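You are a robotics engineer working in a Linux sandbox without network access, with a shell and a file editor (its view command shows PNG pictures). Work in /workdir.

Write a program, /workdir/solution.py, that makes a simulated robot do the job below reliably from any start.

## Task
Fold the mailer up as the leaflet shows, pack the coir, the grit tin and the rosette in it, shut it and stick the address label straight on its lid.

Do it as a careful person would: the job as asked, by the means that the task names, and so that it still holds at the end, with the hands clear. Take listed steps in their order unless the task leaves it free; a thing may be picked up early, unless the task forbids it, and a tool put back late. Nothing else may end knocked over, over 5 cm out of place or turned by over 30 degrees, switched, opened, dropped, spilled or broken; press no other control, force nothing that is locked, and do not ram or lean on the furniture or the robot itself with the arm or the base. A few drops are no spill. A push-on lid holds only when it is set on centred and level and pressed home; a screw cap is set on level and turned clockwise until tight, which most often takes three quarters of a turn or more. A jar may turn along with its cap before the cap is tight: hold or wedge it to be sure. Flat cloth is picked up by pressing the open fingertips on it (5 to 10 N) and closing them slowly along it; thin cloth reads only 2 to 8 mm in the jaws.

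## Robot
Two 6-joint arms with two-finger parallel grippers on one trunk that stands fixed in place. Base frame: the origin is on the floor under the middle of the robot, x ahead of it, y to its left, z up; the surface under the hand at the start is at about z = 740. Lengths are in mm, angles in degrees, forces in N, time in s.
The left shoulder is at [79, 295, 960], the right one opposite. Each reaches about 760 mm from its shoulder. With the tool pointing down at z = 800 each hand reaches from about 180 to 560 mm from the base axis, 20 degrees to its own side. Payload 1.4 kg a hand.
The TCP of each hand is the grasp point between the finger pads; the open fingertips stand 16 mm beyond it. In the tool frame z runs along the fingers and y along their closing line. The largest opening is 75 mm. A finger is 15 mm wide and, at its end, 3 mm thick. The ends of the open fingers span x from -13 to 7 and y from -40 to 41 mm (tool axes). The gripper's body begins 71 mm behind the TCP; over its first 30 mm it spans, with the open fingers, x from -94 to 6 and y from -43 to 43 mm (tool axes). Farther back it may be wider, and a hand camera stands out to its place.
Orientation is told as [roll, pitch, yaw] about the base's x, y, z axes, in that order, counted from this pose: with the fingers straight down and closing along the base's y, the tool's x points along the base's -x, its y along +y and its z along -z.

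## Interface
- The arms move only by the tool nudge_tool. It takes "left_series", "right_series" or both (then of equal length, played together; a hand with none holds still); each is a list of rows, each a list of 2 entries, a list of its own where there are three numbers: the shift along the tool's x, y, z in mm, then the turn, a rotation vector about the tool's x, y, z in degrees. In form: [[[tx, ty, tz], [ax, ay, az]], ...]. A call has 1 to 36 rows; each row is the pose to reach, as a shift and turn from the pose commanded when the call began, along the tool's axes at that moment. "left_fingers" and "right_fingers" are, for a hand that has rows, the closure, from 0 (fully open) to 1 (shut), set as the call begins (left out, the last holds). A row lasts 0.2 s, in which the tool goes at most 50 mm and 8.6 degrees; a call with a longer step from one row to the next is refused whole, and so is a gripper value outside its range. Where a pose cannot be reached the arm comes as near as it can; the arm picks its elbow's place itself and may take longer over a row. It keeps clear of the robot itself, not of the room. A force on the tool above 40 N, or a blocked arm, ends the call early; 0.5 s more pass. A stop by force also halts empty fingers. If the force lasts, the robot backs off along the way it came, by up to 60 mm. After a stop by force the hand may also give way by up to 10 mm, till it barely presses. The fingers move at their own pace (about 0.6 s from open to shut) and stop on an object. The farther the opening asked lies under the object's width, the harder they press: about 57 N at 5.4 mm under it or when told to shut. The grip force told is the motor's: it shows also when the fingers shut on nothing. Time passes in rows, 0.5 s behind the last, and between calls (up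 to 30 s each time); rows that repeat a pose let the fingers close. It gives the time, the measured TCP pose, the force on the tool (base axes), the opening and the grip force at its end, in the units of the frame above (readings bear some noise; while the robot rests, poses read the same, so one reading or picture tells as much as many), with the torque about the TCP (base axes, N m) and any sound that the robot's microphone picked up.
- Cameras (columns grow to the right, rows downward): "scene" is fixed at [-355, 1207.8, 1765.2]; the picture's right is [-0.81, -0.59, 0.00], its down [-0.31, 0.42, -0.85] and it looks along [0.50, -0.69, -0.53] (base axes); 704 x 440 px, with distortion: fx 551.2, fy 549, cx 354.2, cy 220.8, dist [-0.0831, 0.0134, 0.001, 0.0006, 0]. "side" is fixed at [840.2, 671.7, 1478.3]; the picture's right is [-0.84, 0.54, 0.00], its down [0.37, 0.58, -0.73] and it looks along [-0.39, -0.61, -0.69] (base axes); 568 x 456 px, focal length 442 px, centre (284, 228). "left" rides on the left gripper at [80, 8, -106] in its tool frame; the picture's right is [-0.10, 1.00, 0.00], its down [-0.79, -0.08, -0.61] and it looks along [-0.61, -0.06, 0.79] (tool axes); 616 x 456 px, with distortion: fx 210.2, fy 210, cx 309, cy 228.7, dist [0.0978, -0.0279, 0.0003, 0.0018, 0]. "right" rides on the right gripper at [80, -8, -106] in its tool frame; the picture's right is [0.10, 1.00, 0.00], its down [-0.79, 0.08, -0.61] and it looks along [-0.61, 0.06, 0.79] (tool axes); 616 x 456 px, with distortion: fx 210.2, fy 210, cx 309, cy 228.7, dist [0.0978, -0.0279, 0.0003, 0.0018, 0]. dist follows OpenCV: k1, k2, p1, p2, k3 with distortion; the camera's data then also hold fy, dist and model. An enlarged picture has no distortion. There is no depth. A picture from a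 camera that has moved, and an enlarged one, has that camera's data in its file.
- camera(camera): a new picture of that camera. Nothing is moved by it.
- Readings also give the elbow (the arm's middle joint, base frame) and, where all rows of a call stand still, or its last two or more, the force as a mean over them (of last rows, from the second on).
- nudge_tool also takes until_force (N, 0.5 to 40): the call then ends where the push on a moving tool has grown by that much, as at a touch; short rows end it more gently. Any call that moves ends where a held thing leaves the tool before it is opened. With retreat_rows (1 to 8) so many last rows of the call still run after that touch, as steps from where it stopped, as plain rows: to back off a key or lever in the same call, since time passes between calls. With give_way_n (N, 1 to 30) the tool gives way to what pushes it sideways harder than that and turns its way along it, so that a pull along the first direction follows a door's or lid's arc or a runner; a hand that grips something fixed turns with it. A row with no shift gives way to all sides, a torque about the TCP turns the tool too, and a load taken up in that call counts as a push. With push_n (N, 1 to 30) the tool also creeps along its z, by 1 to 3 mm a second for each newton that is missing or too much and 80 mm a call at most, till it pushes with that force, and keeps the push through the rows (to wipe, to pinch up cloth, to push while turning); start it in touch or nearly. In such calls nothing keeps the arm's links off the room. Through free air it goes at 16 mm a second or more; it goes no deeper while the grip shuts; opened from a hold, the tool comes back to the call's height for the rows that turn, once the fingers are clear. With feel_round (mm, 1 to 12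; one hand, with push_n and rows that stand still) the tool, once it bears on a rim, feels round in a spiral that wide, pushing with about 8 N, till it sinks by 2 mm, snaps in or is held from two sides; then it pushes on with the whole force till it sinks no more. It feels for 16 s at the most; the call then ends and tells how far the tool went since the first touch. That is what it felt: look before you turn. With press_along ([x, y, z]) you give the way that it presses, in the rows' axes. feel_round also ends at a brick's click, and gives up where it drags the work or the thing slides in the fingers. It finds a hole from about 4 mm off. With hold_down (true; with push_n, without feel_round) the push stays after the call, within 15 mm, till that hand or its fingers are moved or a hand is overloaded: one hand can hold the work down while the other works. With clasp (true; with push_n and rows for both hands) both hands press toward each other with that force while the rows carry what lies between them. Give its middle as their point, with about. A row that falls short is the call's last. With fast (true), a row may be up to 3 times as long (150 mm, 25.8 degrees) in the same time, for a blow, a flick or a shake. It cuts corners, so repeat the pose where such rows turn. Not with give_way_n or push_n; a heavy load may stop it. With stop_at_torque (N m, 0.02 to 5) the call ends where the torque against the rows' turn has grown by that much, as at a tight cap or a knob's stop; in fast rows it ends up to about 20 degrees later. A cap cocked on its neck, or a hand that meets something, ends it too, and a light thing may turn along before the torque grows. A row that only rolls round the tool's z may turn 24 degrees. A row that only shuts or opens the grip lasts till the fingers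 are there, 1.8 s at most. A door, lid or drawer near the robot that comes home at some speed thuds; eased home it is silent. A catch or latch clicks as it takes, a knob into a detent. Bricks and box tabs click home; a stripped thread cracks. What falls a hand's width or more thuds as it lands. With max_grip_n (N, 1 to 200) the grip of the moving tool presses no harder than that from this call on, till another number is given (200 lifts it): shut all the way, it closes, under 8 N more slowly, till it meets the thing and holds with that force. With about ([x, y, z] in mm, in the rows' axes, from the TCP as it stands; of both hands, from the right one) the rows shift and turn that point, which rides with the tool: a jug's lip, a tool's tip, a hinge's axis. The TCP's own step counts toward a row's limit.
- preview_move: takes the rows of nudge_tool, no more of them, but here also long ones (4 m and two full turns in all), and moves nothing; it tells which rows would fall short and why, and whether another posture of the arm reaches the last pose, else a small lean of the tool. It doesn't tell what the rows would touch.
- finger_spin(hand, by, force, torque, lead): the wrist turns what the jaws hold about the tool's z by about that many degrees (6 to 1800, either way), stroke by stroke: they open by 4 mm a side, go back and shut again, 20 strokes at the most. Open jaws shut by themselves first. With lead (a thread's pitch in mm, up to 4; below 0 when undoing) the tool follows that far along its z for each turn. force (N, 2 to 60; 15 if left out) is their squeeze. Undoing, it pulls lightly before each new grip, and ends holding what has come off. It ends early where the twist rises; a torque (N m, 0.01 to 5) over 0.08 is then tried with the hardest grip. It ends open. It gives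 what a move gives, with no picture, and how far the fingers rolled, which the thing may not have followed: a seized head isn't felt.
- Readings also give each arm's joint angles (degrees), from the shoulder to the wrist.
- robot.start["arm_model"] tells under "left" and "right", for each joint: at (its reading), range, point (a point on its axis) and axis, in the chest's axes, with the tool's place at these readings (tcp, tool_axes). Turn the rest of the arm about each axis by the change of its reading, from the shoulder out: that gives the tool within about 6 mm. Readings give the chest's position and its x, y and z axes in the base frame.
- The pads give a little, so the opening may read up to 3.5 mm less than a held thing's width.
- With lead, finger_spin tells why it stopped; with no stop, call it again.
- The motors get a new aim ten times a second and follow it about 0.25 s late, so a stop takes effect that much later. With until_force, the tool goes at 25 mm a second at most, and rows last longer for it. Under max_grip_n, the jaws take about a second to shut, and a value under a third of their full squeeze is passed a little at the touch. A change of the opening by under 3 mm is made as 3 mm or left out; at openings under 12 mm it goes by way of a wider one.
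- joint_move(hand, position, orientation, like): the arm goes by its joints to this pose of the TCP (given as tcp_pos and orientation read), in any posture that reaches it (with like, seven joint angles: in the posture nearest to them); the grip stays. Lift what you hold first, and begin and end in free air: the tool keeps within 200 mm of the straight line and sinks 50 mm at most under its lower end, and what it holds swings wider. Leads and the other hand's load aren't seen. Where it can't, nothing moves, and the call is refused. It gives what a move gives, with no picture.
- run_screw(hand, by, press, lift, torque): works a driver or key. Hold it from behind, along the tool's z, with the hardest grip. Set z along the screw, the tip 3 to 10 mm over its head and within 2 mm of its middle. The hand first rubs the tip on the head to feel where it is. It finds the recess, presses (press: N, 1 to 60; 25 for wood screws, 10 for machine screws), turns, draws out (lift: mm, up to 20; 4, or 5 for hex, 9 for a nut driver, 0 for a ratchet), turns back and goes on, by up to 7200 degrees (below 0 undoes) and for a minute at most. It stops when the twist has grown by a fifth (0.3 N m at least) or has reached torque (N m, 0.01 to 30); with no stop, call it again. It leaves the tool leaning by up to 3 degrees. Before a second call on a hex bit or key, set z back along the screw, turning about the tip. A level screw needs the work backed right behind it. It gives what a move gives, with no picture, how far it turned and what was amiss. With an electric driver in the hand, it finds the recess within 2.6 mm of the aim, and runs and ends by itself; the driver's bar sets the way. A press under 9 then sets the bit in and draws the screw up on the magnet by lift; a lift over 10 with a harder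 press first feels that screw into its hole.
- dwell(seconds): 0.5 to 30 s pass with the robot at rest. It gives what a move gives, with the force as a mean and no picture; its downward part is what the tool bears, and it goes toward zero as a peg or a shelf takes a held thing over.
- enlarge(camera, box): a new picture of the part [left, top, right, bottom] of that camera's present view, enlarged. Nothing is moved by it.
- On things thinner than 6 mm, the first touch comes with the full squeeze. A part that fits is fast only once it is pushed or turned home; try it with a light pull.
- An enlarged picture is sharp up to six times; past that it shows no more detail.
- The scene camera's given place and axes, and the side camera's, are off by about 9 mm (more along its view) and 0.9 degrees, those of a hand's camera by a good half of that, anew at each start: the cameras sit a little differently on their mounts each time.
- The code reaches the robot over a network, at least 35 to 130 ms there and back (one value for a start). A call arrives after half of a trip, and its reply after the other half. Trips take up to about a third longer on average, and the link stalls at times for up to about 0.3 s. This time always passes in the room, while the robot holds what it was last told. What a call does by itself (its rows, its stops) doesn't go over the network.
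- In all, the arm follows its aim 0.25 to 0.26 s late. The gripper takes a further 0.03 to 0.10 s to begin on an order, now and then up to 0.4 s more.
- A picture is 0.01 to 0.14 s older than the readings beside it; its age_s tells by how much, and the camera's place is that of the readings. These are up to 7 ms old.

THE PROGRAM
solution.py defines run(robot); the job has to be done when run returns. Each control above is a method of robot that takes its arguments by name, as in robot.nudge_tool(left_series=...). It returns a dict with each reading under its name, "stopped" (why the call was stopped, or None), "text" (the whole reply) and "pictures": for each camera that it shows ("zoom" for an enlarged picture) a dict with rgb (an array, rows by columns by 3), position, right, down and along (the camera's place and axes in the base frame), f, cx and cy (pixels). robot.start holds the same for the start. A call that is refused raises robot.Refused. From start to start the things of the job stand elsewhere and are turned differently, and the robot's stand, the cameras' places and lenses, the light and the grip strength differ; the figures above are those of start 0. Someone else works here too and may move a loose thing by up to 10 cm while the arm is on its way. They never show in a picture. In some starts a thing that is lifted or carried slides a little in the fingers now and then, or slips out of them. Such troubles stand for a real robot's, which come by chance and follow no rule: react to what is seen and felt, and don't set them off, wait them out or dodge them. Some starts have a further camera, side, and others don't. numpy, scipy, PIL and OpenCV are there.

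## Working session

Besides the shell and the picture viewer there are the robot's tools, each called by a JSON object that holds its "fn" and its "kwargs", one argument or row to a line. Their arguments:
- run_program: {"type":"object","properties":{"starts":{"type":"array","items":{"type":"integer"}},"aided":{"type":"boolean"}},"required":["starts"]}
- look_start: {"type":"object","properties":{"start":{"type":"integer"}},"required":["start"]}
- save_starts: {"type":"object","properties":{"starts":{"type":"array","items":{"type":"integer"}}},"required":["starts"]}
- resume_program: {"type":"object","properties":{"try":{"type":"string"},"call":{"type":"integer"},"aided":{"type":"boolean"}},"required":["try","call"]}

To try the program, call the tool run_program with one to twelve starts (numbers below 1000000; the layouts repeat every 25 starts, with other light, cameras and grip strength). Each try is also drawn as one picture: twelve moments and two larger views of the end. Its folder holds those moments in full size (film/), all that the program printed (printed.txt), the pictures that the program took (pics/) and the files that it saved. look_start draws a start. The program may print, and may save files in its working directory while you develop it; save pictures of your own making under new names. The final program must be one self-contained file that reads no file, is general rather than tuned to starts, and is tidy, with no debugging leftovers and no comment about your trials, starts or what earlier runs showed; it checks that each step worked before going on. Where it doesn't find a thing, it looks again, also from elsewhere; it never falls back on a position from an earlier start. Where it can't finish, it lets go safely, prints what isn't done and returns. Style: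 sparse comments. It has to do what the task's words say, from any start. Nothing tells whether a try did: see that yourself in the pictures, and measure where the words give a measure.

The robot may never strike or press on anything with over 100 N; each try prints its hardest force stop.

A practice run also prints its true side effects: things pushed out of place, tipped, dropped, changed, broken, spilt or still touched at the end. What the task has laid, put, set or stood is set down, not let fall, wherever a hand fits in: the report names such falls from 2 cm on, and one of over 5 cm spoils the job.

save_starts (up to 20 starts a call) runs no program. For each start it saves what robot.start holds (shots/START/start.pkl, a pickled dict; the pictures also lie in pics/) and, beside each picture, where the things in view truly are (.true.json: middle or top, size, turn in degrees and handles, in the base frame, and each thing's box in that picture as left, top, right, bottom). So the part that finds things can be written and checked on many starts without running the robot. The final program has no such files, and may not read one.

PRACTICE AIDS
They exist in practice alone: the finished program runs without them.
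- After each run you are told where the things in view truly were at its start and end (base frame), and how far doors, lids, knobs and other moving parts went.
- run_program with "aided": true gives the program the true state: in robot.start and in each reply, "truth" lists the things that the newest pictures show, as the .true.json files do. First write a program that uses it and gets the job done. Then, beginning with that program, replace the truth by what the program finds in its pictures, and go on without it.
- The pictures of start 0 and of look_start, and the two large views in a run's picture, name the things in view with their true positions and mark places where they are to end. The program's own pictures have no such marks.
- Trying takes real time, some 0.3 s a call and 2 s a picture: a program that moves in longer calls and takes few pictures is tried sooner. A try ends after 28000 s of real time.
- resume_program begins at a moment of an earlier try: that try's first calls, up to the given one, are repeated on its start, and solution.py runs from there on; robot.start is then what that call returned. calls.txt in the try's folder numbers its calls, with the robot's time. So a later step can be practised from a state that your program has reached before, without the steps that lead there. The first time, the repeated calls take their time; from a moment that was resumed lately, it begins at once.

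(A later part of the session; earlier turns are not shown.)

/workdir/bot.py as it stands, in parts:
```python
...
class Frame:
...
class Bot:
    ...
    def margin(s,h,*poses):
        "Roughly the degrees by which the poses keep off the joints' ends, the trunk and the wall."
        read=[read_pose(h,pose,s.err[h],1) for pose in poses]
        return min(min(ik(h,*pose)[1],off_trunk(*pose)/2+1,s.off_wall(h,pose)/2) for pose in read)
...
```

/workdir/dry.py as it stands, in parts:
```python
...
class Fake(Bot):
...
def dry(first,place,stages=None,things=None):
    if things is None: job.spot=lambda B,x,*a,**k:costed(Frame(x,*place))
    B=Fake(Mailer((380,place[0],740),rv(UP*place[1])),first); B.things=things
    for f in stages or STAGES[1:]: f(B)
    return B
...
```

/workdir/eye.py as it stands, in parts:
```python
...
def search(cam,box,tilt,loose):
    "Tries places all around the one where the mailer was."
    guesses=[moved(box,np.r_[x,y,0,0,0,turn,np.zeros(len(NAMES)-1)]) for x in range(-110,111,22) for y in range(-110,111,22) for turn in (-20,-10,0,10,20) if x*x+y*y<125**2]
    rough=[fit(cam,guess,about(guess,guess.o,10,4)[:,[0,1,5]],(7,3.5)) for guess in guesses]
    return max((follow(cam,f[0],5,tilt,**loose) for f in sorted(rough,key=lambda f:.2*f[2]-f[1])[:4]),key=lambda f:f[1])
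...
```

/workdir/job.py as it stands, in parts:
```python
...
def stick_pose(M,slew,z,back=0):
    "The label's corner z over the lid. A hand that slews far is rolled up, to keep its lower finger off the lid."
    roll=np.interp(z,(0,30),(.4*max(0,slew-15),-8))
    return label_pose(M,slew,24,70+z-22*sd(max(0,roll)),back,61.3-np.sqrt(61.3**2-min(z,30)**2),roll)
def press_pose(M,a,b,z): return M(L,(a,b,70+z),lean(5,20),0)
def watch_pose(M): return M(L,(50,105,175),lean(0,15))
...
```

```bash
cd /workdir && cat > t50.py <<'EOF'
from job import *
import dry
B=dry.Fake(None,L); B.wall=-600
for slew,yaw in ((0,16),(15,8),(35,0),(45,0)):
    print('slew',slew,'yaw',yaw)
    for x in (320,350,380,410,440,470,500):
        print(x,' '.join('%4d/%-4d'%(B.margin(R,*[stick_pose(Frame(x,y,yaw),slew,*v) for v in ((70,),(2,),(2,40))]),B.margin(L,press_pose(Frame(x,y,yaw),32,-33,10),watch_pose(Frame(x,y,yaw)))) for y in (-100,-50,0,50,100,150)))
EOF
python3 t50.py; grep -h "err" runs/1[67]*_start*/log.txt runs/180*/log.txt 2>/dev/null | grep -E "LOOK" | awk '{for(i=1;i<=NF;i++) if($i=="err"){ if(($(i+1)^2+$(i+2)^2)>1200) print FILENAME,$0}}' | cut -c1-80 | head -40
```

```text
slew 0 yaw 16
320 -126/18    -41/33    -41/33    -41/32    -41/30    -41/27  
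350  -64/9     -26/26    -26/31    -26/30    -26/28    -26/26  
380  -26/0     -11/16    -11/28    -11/28    -11/26    -11/24  
410   -9/-11     0/4       3/19      3/24      3/23      1/21  
440    0/-22     6/-6     12/7       9/19      6/19      3/17  
470    7/-33    11/-18    14/-5     11/6       8/13      5/11  
500   13/-44    16/-30    15/-17    12/-6      9/2       7/1   
slew 15 yaw 8
320 -132/15    -66/30    -39/30    -39/29    -39/27    -39/24  
350  -77/5     -40/23    -24/27    -24/26    -24/25    -24/22  
380  -36/-4    -21/12     -9/23     -9/23     -9/22     -9/20  
410  -15/-14    -9/1       0/16      5/19      4/18      2/16  
440   -3/-25     0/-9      6/4       8/13      6/12      4/10  
470    4/-36     6/-21    11/-8     10/3       7/3       5/2   
500   11/-48    12/-33    13/-20    11/-9      8/-7      6/-9  
slew 35 yaw 0
320 -100/11    -70/25    -30/25    -30/25    -30/23    -30/21  
350  -39/2     -34/19    -15/22    -15/22    -15/21    -15/19  
380  -13/-7    -14/9      -5/17      0/18      0/17      0/15  
410    0/-17    -2/-1      1/11      6/12      5/12      4/10  
440    6/-28     4/-13     6/-1      8/3       6/4       5/2   
470   11/-39    10/-24    11/-12     9/-8      7/-9      6/-11 
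500   17/-51    14/-36    12/-25     9/-21     8/-19     6/-19 
slew 45 yaw 0
320  -35/11    -38/25    -29/25    -27/25    -27/23    -27/21  
350  -19/2     -23/19    -19/22    -12/22    -12/21    -12/19  
380   -9/-7    -12/9     -10/17     -5/18      0/17      2/15  
410   -1/-17    -4/-1     -3/11      0/12      5/12      5/10  
440    5/-28     2/-13     2/-1      5/3       7/4       6/2   
470   10/-39     8/-24     8/-12     9/-8      8/-9      6/-11 
500   16/-51    13/-36    11/-25    10/-21     8/-19     7/-19 
- 548 press:380 LOOK L q0.27 err 44 2 r0.2 t0 Ltop=90/83 Linn=88/97
- 137 raise_front:133 LOOK L q0.20 err -35 1 r0.3 t0 front=87/35 back=108/90 lid
- 148 first_ears:218 LOOK L q0.19 err -67 -14 r19.3 t0 front=87/27
- 320 lock_side:248 LOOK L q0.07 err -24 -155 r-2.4 t32 Lfe=95/82 Lout=86/29 Lto
- 324 lock_side:248 LOOK L q0.07 err -29 -160 r-6.9 t31 Lfe=95/80 Lout=84/29 Lto
- 151 raise_front:150 LOOK L q0.13 err -84 -15 r9.1 t0 front=48/0? back=86/103? 
- 267 lock_side:248 LOOK R q0.08 err -8 141 r5.4 t29 Lfe=90/82 Lbe=90/81 Rout=82
- 271 lock_side:248 LOOK R q0.07 err -25 155 r6.3 t29 Lfe=90/81 Lbe=90/80 Rout=8
- 279 lock_side:248 LOOK R q0.17 err -29 145 r6.3 t31 Lfe=90/81 Lbe=90/80 Rfe=90
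- 283 lock_side:248 LOOK R q0.19 err -28 161 r7.2 t30 Rfe=90/80 Rout=83/26 Rtop=
- 287 lock_side:248 LOOK R q0.20 err -45 182 r12.2 t33 Rfe=90/79 Rout=82/26 Rtop
- 259 lock_side:248 LOOK R q0.09 err -37 144 r7.3 t32 Lfe=90/80 Lbe=89/80 Rfe=87
- 263 lock_side:248 LOOK R q0.11 err -29 156 r3.4 t31 Lfe=89/83 Lbe=90/83 Rfe=87
- 267 lock_side:248 LOOK R q0.13 err -39 187 r15.7 t34 Lfe=90/84 Lbe=90/83 Rfe=8
- 220 fold_ear:182 LOOK R q0.06 err 77 -13 r27.0 t0 front=85/55 Lfe=90/35 Lbe=90
- 132 raise_front:147 LOOK R q0.20 err 1 -71 r1.2 t3 front=11/0? back=101/105 li
- 146 raise_front:157 LOOK L q0.15 err -69 -72 r-0.9 t0 front=74/0 back=89/105? 
- 149 raise_front:157 LOOK L q0.15 err -69 -72 r-0.5 t0 front=74/0 back=90/105? 
- 152 raise_front:157 LOOK L q0.17 err 0 -72 r1.8 t0 front=86/0 back=106/105? li
- 164 first_ears:246 LOOK L q0.08 err -62 -208 r11.0 t0 front=87/0 lid=-25/23 Lw
- 167 first_ears:246 LOOK L q0.08 err -64 -208 r10.8 t0 front=87/0 lid=-24/23 Lw
- 170 first_ears:246 LOOK L q0.07 err -67 -210 r11.8 t0 front=87/0 lid=-24/23 Lw
- 458 take_stock:481 LOOK R q0.16 err -51 -62 r-69.0 t0 back=85/89 lid=11/2 tuck
- 461 take_stock:481 LOOK R q0.17 err -53 -69 r-69.2 t0 back=92/89 lid=5/2 tuck=
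- 464 take_stock:481 LOOK R q0.18 err -60 -79 r-62.5 t0 back=90/89 lid=6/2 tuck=
- 480 unpacked:342 LOOK L q0.05 err 122 100 r-17.6 t0 lid=-17/-11 Ltop=87/78 Rto
- 483 unpacked:342 LOOK L q0.11 err 122 93 r-17.5 t0 Rtop=88/81 Rinn=92/98
- 485 unpacked:342 LOOK L q0.05 err 62 98 r-12.0 t0 Lwin=-1/-8 Ltop=87/78 Linn=9
- 499 take_stock:508 LOOK L q0.12 err 23 57 r-16.5 t0 back=89/91 lid=-23/-17 tuc
- 355 put:356 LOOK L q0.24 err 0 67 r-0.7 t0 
- 519 shut:451 LOOK L q0.19 err -50 1 r1.7 t0 lid=19/50 tuck=136/64 Rtop=87/80
- 525 shut:453 LOOK L q0.15 err -37 4 r-0.8 t0 lid=76/80 tuck=133/54
- 537 shut:458 LOOK R q0.22 err -65 -8 r5.4 t0 lid=82/59? tuck=89/37 Rtop=87/80 
- 517 shut:451 LOOK L q0.21 err -53 -1 r-0.1 t0 lid=22/52 tuck=140/62 Linn=92/98
- 523 shut:453 LOOK L q0.17 err -58 6 r3.4 t0 lid=63/79 tuck=135/56
- 503 put:356 LOOK L q0.22 err -1 49 r1.1 t0 
- 336 put:356 LOOK L q0.15 err 1 36 r4.8 t0 Ltop=88/81 Linn=92/98
- 341 put:356 LOOK L q0.22 err 1 52 r-0.3 t0 Ltop=87/81 Linn=92/98
- 663 press:545 LOOK L q0.08 err -4 -127 r-5.6 t0 
- 486 shut:470 LOOK R q0.11 err -159 -91 r-67.8 t0 lid=83/20 tuck=88/123 Lwin=90
```

```bash
cd /workdir && cat > t51.py <<'EOF'
import glob,re
for f in sorted(glob.glob('runs/1[6-9]*_start*/log.txt')):
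    x=y=None; last={}
    L=open(f).read().split('\n'); n=len(L)
    for l in L:
        mx=re.search(r' x=(-?\d+)',l); my=re.search(r' y=(-?\d+)',l)
        nx=int(mx[1]) if mx else x; ny=int(my[1]) if my else y
        if None not in (x,y,nx,ny) and ((nx-x)**2+(ny-y)**2)**.5>30 and not re.search(r'tow:|drag:40|tip_back|raise_back|raise_front',l): print(f[5:17],x,y,'->',nx,ny,l[:70])
        x,y=nx,ny
        m=re.search(r'SPY (coir|grit tin|rosette|label) err.*\[([\d.]+), (-?[\d.]+), [\d.]+\]',l)
        if m:
            p=float(m[2]),float(m[3])
            if m[1] in last and abs(p[0]-last[m[1]][0])+abs(p[1]-last[m[1]][1])>20 and abs(p[1])>200: print(f[5:17],m[1],last[m[1]],'->',p,l[:20])
            last[m[1]]=p
EOF
python3 t51.py; ls -d runs/1[6-9]*_start* | cut -c6-8 | uniq -c | tr '\n' ' '
```

```text
170_start8/l 406 68 -> 338 57 38 drag:42 shif L -1 126 4 F 6 2 10 w0 R 2 134 4 F 7 -2 6 w0 x=338 y=5
172_start0/l 408 49 -> 416 121 318 approach:65 trav L -36 74 183 F 5 -25 -21 w58.3 Lfe=82 Lbe=86 Lout
172_start20/ 371 62 -> 377 31 246 seat:230 go R -18 85 40 F -1 -6 -4 w64.7 Lfe=87 Lbe=88 Lout=6 x=37
172_start20/ 388 12 -> 407 -53 265 approach:65 trav R -37 80 174 F 5 -23 -17 w63 Lfe=82 Lbe=82 Lout=2
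172_start24/ 396 -28 -> 417 31 285 approach:65 trav L -32 80 190 F -2 -1 -3 w64 Lfe=87 Lout=29 Ltop=4
172_start3/l 404 41 -> 418 -21 277 approach:65 trav R -38 77 183 F 11 -33 -18 w60.4 Lfe=79 Lbe=79 Lou
172_start8/l 401 10 -> 416 -55 257 approach:65 trav R -34 76 183 F 10 -32 -17 w59.7 Lfe=79 Lbe=80 Lou
173_start11/ 401 32 -> 351 25 139 crease_back:115 go L -26 142 94 F 0 0 -5 w2 R 76 22 83 F -5 9 0 w0
173_start3/l 395 72 -> 366 115 218 fold_ear:180 go R 127 80 43 F -5 13 2 w0 lid=-22 Lbe=110 Rbe=-10 R
173_start4/l 376 79 -> 349 42 100 crease_back:116 go L 55 169 147 F -1 0 0 w2 Lbe=-42 Lout=4 Rbe=-42
173_start8/l 404 -6 -> 408 44 122 take_front:137 trav R -95 122 49 F 2 0 4 w74.9 x=408 y=44 yaw=-13
173_start8/l 432 65 -> 444 109 133 take_front:137 trav R -98 125 46 F -1 7 3 w74.9 back=126 x=444 y=1
174_start0/l 351 11 -> 331 -12 142 first_ears:271 hold R -69 59 19 F 3 -4 9 w2.2 front=85 x=331 y=-12
174_start11/ 390 113 -> 393 82 364 seat:262 leav R -13 77 83 F 2 -2 -17 w65.1 Lout=9 Rtop=4 Rinn=100 
174_start11/ 393 82 -> 412 24 365 approach:65 trav R -32 77 180 F -4 1 -5 w64.5 Lfe=77 Lbe=76 Lout=2
174_start11/ 415 15 -> 408 66 370 release:474 jaws R -13 123 179 F 1 -2 0 w74.6 Lout=1 Ltop=1 Rout=4
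174_start4/l 325 3 -> 314 57 450 shut:404 go L 15 16 143 F 1 -5 -3 w49.1 lid=10 Rwin=66 x=314 y=57 
174_start4/l 314 57 -> 290 82 451 shut:404 trav L 128 14 167 F -1 1 0 w48.4 lid=25 tuck=172 x=290 y=
174_start4/l 283 95 -> 260 65 456 release:476 go R 42 216 143 F 2 1 -9 w0 lid=16 tuck=172 x=260 y=65
174_start4/l 260 65 -> 384 92 457 approach:65 trav R -277 123 169 F 2 4 -1 w0 lid=2 tuck=101 Rwin=68
174_start5/l coir (320.0, 235.0) -> (328.0, 256.0) 273 SPY coir err [-4
174_start5/l grit tin (318.0, 320.0) -> (324.0, 341.0) 273 SPY grit tin err
174_start5/l rosette (318.0, 403.0) -> (321.0, 425.0) 273 SPY rosette err 
176_start27/ 360 -14 -> 333 -33 252 set_front:214 go R -62 50 45 F -1 -1 6 w6.7 front=97 lid=-25 x=333
176_start29/ 380 92 -> 342 92 100 crease_back:132 go L -34 136 87 F -2 -3 4 w2.3 back=143 lid=-33 Lb
176_start49/ 402 12 -> 325 -107 478 approach:72 trav L 105 112 124 F 1 -1 -2 w0 lid=-9 x=325 y=-107 ya
176_start49/ 328 -111 -> 316 -231 484 approach:72 trav L 67 121 139 F 1 10 2 w0 lid=-18 tuck=3 Lwin=-8 x
176_start49/ 316 -231 -> 348 -296 486 approach:72 trav L 81 125 137 F 14 7 7 w0 lid=-20 tuck=10 Lwin=-16
176_start49/ grit tin (625.0, 229.0) -> (660.0, 209.0) 507 SPY grit tin err
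179_start62/ label (439.0, -302.0) -> (405.0, -332.0) 561 SPY label err [-
180_start61/ 377 63 -> 343 50 174 set_front:216 go R -62 48 36 F 3 0 16 w2.2 front=96 back=83 x=343 
180_start61/ 403 27 -> 407 104 578 offer:532 trav R -31 114 150 F -1 1 4 w0.1 x=407 y=104 yaw=7
180_start65/ 383 8 -> 339 5 472 shut:467 insi L 10 11 115 F 3 -5 -3 w33.4 lid=35 tuck=150 x=339 y=
180_start65/ 312 8 -> 323 59 482 shut:469 go L 19 22 139 F 1 -4 -2 w33.1 lid=22 tuck=162 Lwin=83 Rw
180_start65/ 323 59 -> 361 177 483 shut:469 trav L 24 27 169 F -1 1 0 w33.4 lid=20 tuck=124 x=361 y=1
180_start71/ 388 -17 -> 361 -31 143 set_front:216 go R -55 54 42 F -3 0 4 w2.4 front=106 back=86 x=361
      1 160       1 161       1 162       1 163       1 164       1 165       1 166       1 167       1 168       1 169       2 170       4 171       8 172       6 173       8 174       1 175      12 176       1 177       1 178      12 179      12 180 
```

```bash
cd /workdir && for s in 51 53 61 68 69 71 77 82 87; do echo "### $s"; grep -E "peel:(515 sett|516|520|521)|stick:533|slip |stick:540 go|^label" runs/180_start$s/log.txt | cut -c1-120 | tail -12; done
```

```text
### 51
488 peel:515 sett R -177 417 89 F 0 2 0 w36.1
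490 peel:516 go R -153 411 78 F 0 -1 -3 w14 lab -1 2 76 r-2 t0 [814.0, 818.0]
491 peel:516 jaws R -153 411 80 F 0 3 -1 w0 lab -1 2 81 r-2 t0 [814.0, 827.0]
494 peel:520 go R -153 412 98 F 1 0 -4 w0 lab -2 3 90 r-1 t17 [815.0, 845.0]
495 peel:520 go R -153 412 106 F 0 1 -4 w0 lab -3 2 94 r-1 t23 [815.0, 853.0]
496 peel:521 go R -151 411 158 F 1 1 -4 w0 lab -9 0 139 r3 t37 [847.0, 911.0]
505 stick:533 trav L 54 100 175 F -6 5 -2 w0 lab -2 0 120 r5 t39 [829.0, 891.0]
slip costs [np.float64(0.5916787568122295), np.float64(0.3417254548891675)]
slip [-1.2 -0.3 -0.3]
507 stick:540 go R -21 43 129 F 0 -1 4 w0 lab -3 0 114 r5 t39 [823.0, 885.0]
509 stick:540 go R -28 42 79 F -1 1 4 w0 lab -1 0 78 r-1 t4 [810.0, 827.0]
label (array([-1. ,  1.1,  0. ]), np.float64(-0.21124902511570554))
### 53
718 peel:515 sett R -148 350 76 F -2 0 2 w36
719 peel:516 go R -148 351 80 F 1 2 -5 w13.9 lab 0 2 76 r-1 t0 [814.0, 818.0]
720 peel:516 jaws R -147 351 82 F 1 1 -1 w0 lab 1 2 81 r-1 t0 [814.0, 828.0]
723 peel:520 go R -146 351 100 F 1 -1 -5 w0 lab 0 3 90 r-0 t17 [815.0, 845.0]
724 peel:520 go R -146 351 109 F 2 1 -5 w0 lab 0 2 94 r1 t24 [815.0, 854.0]
725 peel:521 go R -144 351 159 F 0 1 -5 w0 lab -4 0 137 r5 t39 [845.0, 910.0]
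732 stick:533 trav L 49 102 174 F -4 4 -1 w0 lab 0 5 120 r5 t39 [828.0, 891.0]
slip costs [np.float64(33.42687232323444), np.float64(1.0235524792937367), np.float64(0.5546396997450349)]
slip [-1.1  1.5 -0. ]
734 stick:540 go R -21 43 127 F -1 0 6 w0 lab 0 2 111 r5 t40 [819.0, 883.0]
736 stick:540 go R -28 42 84 F 1 1 6 w0 lid=84 tuck=95 lab 2 1 82 r-1 t4 [813.0, 831.0]
label (array([1.1, 0.6, 0. ]), np.float64(0.17440784295943246))
### 61
569 peel:516 go R -58 358 80 F 0 1 -4 w14 lab 1 0 77 r-1 t0 [814.0, 821.0]
570 peel:516 jaws R -58 358 80 F -1 -3 0 w0.1 lab 1 0 81 r-1 t0 [814.0, 828.0]
573 peel:520 go R -56 358 102 F 0 -1 0 w0.1 lab 1 0 93 r-0 t21 [815.0, 850.0]
574 peel:520 go R -56 357 108 F 1 3 -4 w0.1 lab 0 0 95 r1 t26 [815.0, 856.0]
575 peel:521 go R -55 356 158 F -1 2 -4 w0.1 lab -3 -1 139 r5 t38 [847.0, 911.0]
582 stick:533 trav L 53 18 173 F -10 4 -2 w0 lab -41 -105 106 r87 t87 [793.0, 899.0]
slip costs [np.float64(59.97778275891211)]
slip None
593 stick:540 go R -38 118 126 F 0 1 6 w0.1 lab -14 -108 102 r10 t52 [806.0, 877.0]
595 stick:540 go R -45 114 88 F -1 2 -4 w0.1 lid=84 tuck=95 yaw=9 lab -40 -96 113 r18 t78 [820.0, 885.0]
label None
label None
### 68
555 peel:515 sett R -221 321 77 F -2 1 4 w36
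556 peel:516 go R -220 320 79 F 0 3 -5 w14 lab -3 1 76 r0 t0 [814.0, 818.0]
557 peel:516 jaws R -219 320 82 F 0 3 -1 w0 lab -3 2 81 r0 t0 [814.0, 828.0]
560 peel:520 go R -219 322 100 F 1 0 -5 w0 lab -4 3 90 r1 t17 [815.0, 845.0]
561 peel:520 go R -219 321 108 F 1 2 -5 w0 lab -5 1 94 r2 t24 [815.0, 854.0]
562 peel:521 go R -216 320 158 F 0 0 -3 w0 lab -9 1 137 r6 t38 [845.0, 910.0]
570 stick:533 trav L 50 105 175 F -4 4 0 w0 lab -2 2 119 r7 t39 [827.0, 890.0]
slip costs [np.float64(53.750482634429616), np.float64(2.649627275417269), np.float64(2.241546068594296)]
slip [ 1.6  0.8 -0.1]
572 stick:540 go R -24 39 129 F 0 0 4 w0 lab -4 2 113 r6 t39 [822.0, 885.0]
573 stick:540 go R -33 39 80 F 0 1 5 w0 lab -4 0 80 r1 t4 [811.0, 828.0]
label (array([-4.9,  0.1,  0. ]), np.float64(1.1456558275209936))
### 69
525 peel:515 sett R -18 547 78 F -3 1 4 w36
526 peel:516 go R -18 547 81 F 0 0 -5 w13.9 lab -5 0 77 r-0 t0 [814.0, 820.0]
527 peel:516 jaws R -18 547 82 F 0 0 -1 w0 lab -4 1 81 r-0 t0 [814.0, 828.0]
530 peel:520 go R -17 548 100 F 0 1 3 w0 lab -3 1 91 r-0 t18 [815.0, 846.0]
531 peel:520 go R -17 549 109 F 2 0 -5 w0 lab -5 2 95 r1 t24 [815.0, 855.0]
532 peel:521 go R -16 548 156 F 1 -1 -6 w0 lab -12 0 134 r6 t39 [840.0, 907.0]
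538 stick:533 trav L 50 104 176 F -10 0 -2 w0 lab 0 2 118 r7 t38 [828.0, 888.0]
slip costs [np.float64(0.8506882309137902), np.float64(0.44345169395705586)]
slip [-0.2 -1.4 -0.8]
540 stick:540 go R -18 37 125 F -3 2 4 w0 lab 1 4 109 r7 t39 [818.0, 880.0]
543 stick:540 go R -28 34 83 F 0 0 -5 w0 lab 0 3 80 r1 t1 [809.0, 830.0]
label (array([-0.3,  3.6,  0. ]), np.float64(-0.3810210081347978))
### 71
524 peel:515 sett R -149 401 77 F 1 1 3 w36
525 peel:516 go R -149 402 81 F 1 0 -5 w14 lab -2 0 77 r-2 t0 [814.0, 820.0]
526 peel:516 jaws R -149 402 82 F 1 0 0 w0 lab -1 0 81 r-2 t0 [814.0, 827.0]
530 peel:520 go R -150 405 101 F 2 -1 -5 w0 lab -2 -2 91 r-2 t17 [815.0, 847.0]
531 peel:520 go R -148 404 111 F 1 2 -5 w0 lab -4 -2 96 r-1 t25 [815.0, 857.0]
532 peel:521 go R -147 403 160 F 0 0 -4 w0 lab -9 -2 138 r3 t38 [845.0, 911.0]
538 stick:533 trav L 51 102 175 F -8 6 -2 w0 lab -1 3 119 r4 t39 [828.0, 890.0]
slip costs [np.float64(0.95970865300478), np.float64(0.6576482348915935)]
slip [-2.1  0.2 -1. ]
540 stick:540 go R -18 42 126 F -3 0 3 w0 lab 1 0 110 r3 t38 [820.0, 881.0]
542 stick:540 go R -31 37 78 F -1 2 5 w0 lab -2 3 77 r-2 t1 [810.0, 824.0]
label (array([-2.9,  3.5,  0. ]), np.float64(0.7210662946251798))
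### 77
569 peel:515 sett R -134 371 78 F 0 -1 2 w36.1
570 peel:516 go R -134 372 82 F 2 -1 -5 w14.1 lab 0 1 79 r-1 t0 [814.0, 824.0]
571 peel:516 jaws R -136 372 80 F 0 -1 1 w0 lab 0 1 81 r-2 t1 [814.0, 828.0]
574 peel:520 go R -134 374 99 F 1 -2 -3 w0 lab 0 -1 91 r-1 t18 [815.0, 847.0]
575 peel:520 go R -133 374 108 F 1 1 -4 w0 lab 0 -1 95 r-1 t25 [815.0, 856.0]
576 peel:521 go R -132 373 160 F 0 -1 -4 w0 lab -5 -2 140 r3 t37 [848.0, 912.0]
584 stick:533 trav L 54 101 177 F -8 5 -2 w0 lab -4 0 122 r5 t39 [830.0, 893.0]
slip costs [np.float64(2.179545856052419), np.float64(1.8640436813792127)]
slip [-3.2 -3.5 -0.4]
586 stick:540 go R -19 38 128 F -2 2 5 w0 lab 0 1 115 r5 t39 [823.0, 886.0]
587 stick:540 go R -29 36 81 F 0 1 1 w0 lab -1 1 81 r-0 t7 [811.0, 831.0]
label (array([-3.3,  1.2,  0. ]), np.float64(0.06789520894209389))
### 82
500 peel:515 sett R -83 312 78 F -1 0 4 w36
501 peel:516 go R -83 313 81 F 1 1 -5 w14 lab -3 0 78 r-1 t0 [814.0, 822.0]
502 peel:516 jaws R -83 312 81 F 3 2 -1 w0 lab -2 0 81 r-1 t0 [814.0, 828.0]
505 peel:520 go R -82 314 100 F 1 0 3 w0 lab -1 0 92 r-1 t19 [815.0, 848.0]
506 peel:520 go R -81 315 109 F 2 0 -6 w0 lab -1 -1 96 r0 t25 [815.0, 856.0]
507 peel:521 go R -80 314 157 F 0 -1 -5 w0 lab -7 -2 138 r3 t37 [846.0, 910.0]
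514 stick:533 trav L 49 104 174 F -8 5 -2 w0 lab 0 -2 120 r5 t39 [829.0, 890.0]
slip costs [np.float64(1.194620916992187), np.float64(0.6199523822298103)]
slip [-1.4 -3.5 -1.7]
516 stick:540 go R -17 40 128 F -2 1 6 w0 lab 2 -1 112 r5 t40 [820.0, 884.0]
519 stick:540 go R -30 34 81 F 0 0 -5 w0 lab -2 3 79 r0 t0 [809.0, 830.0]
label (array([-1.6,  2.4,  0. ]), np.float64(0.133533877229846))
### 87
507 peel:515 sett R -99 336 77 F -2 -3 3 w36
508 peel:516 go R -98 336 82 F 0 2 -5 w14 lab 1 1 78 r-1 t0 [814.0, 822.0]
509 peel:516 jaws R -98 336 81 F 0 2 -1 w0.1 lab 1 1 81 r-1 t0 [814.0, 828.0]
512 peel:520 go R -98 338 100 F 1 -1 -4 w0.1 lab 1 1 91 r-0 t18 [815.0, 848.0]
513 peel:520 go R -97 338 109 F 0 -1 -5 w0.1 lab 0 0 95 r-0 t25 [815.0, 856.0]
514 peel:521 go R -95 338 160 F 0 0 -4 w0.1 lab -2 -2 139 r4 t38 [847.0, 912.0]
521 stick:533 trav L 48 105 174 F -7 5 -2 w0 lab -3 1 120 r5 t39 [829.0, 891.0]
slip costs [np.float64(0.9577608078895541), np.float64(1.0959196689468902)]
slip [-2.1 -1.  -0.6]
523 stick:540 go R -22 41 128 F -3 -1 4 w0.1 lab -2 0 114 r5 t39 [823.0, 885.0]
526 stick:540 go R -31 37 79 F -1 1 5 w0.1 lab -2 1 80 r-0 t5 [811.0, 829.0]
label (array([-3.4,  1.9,  0. ]), np.float64(0.9106094045250472))
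```

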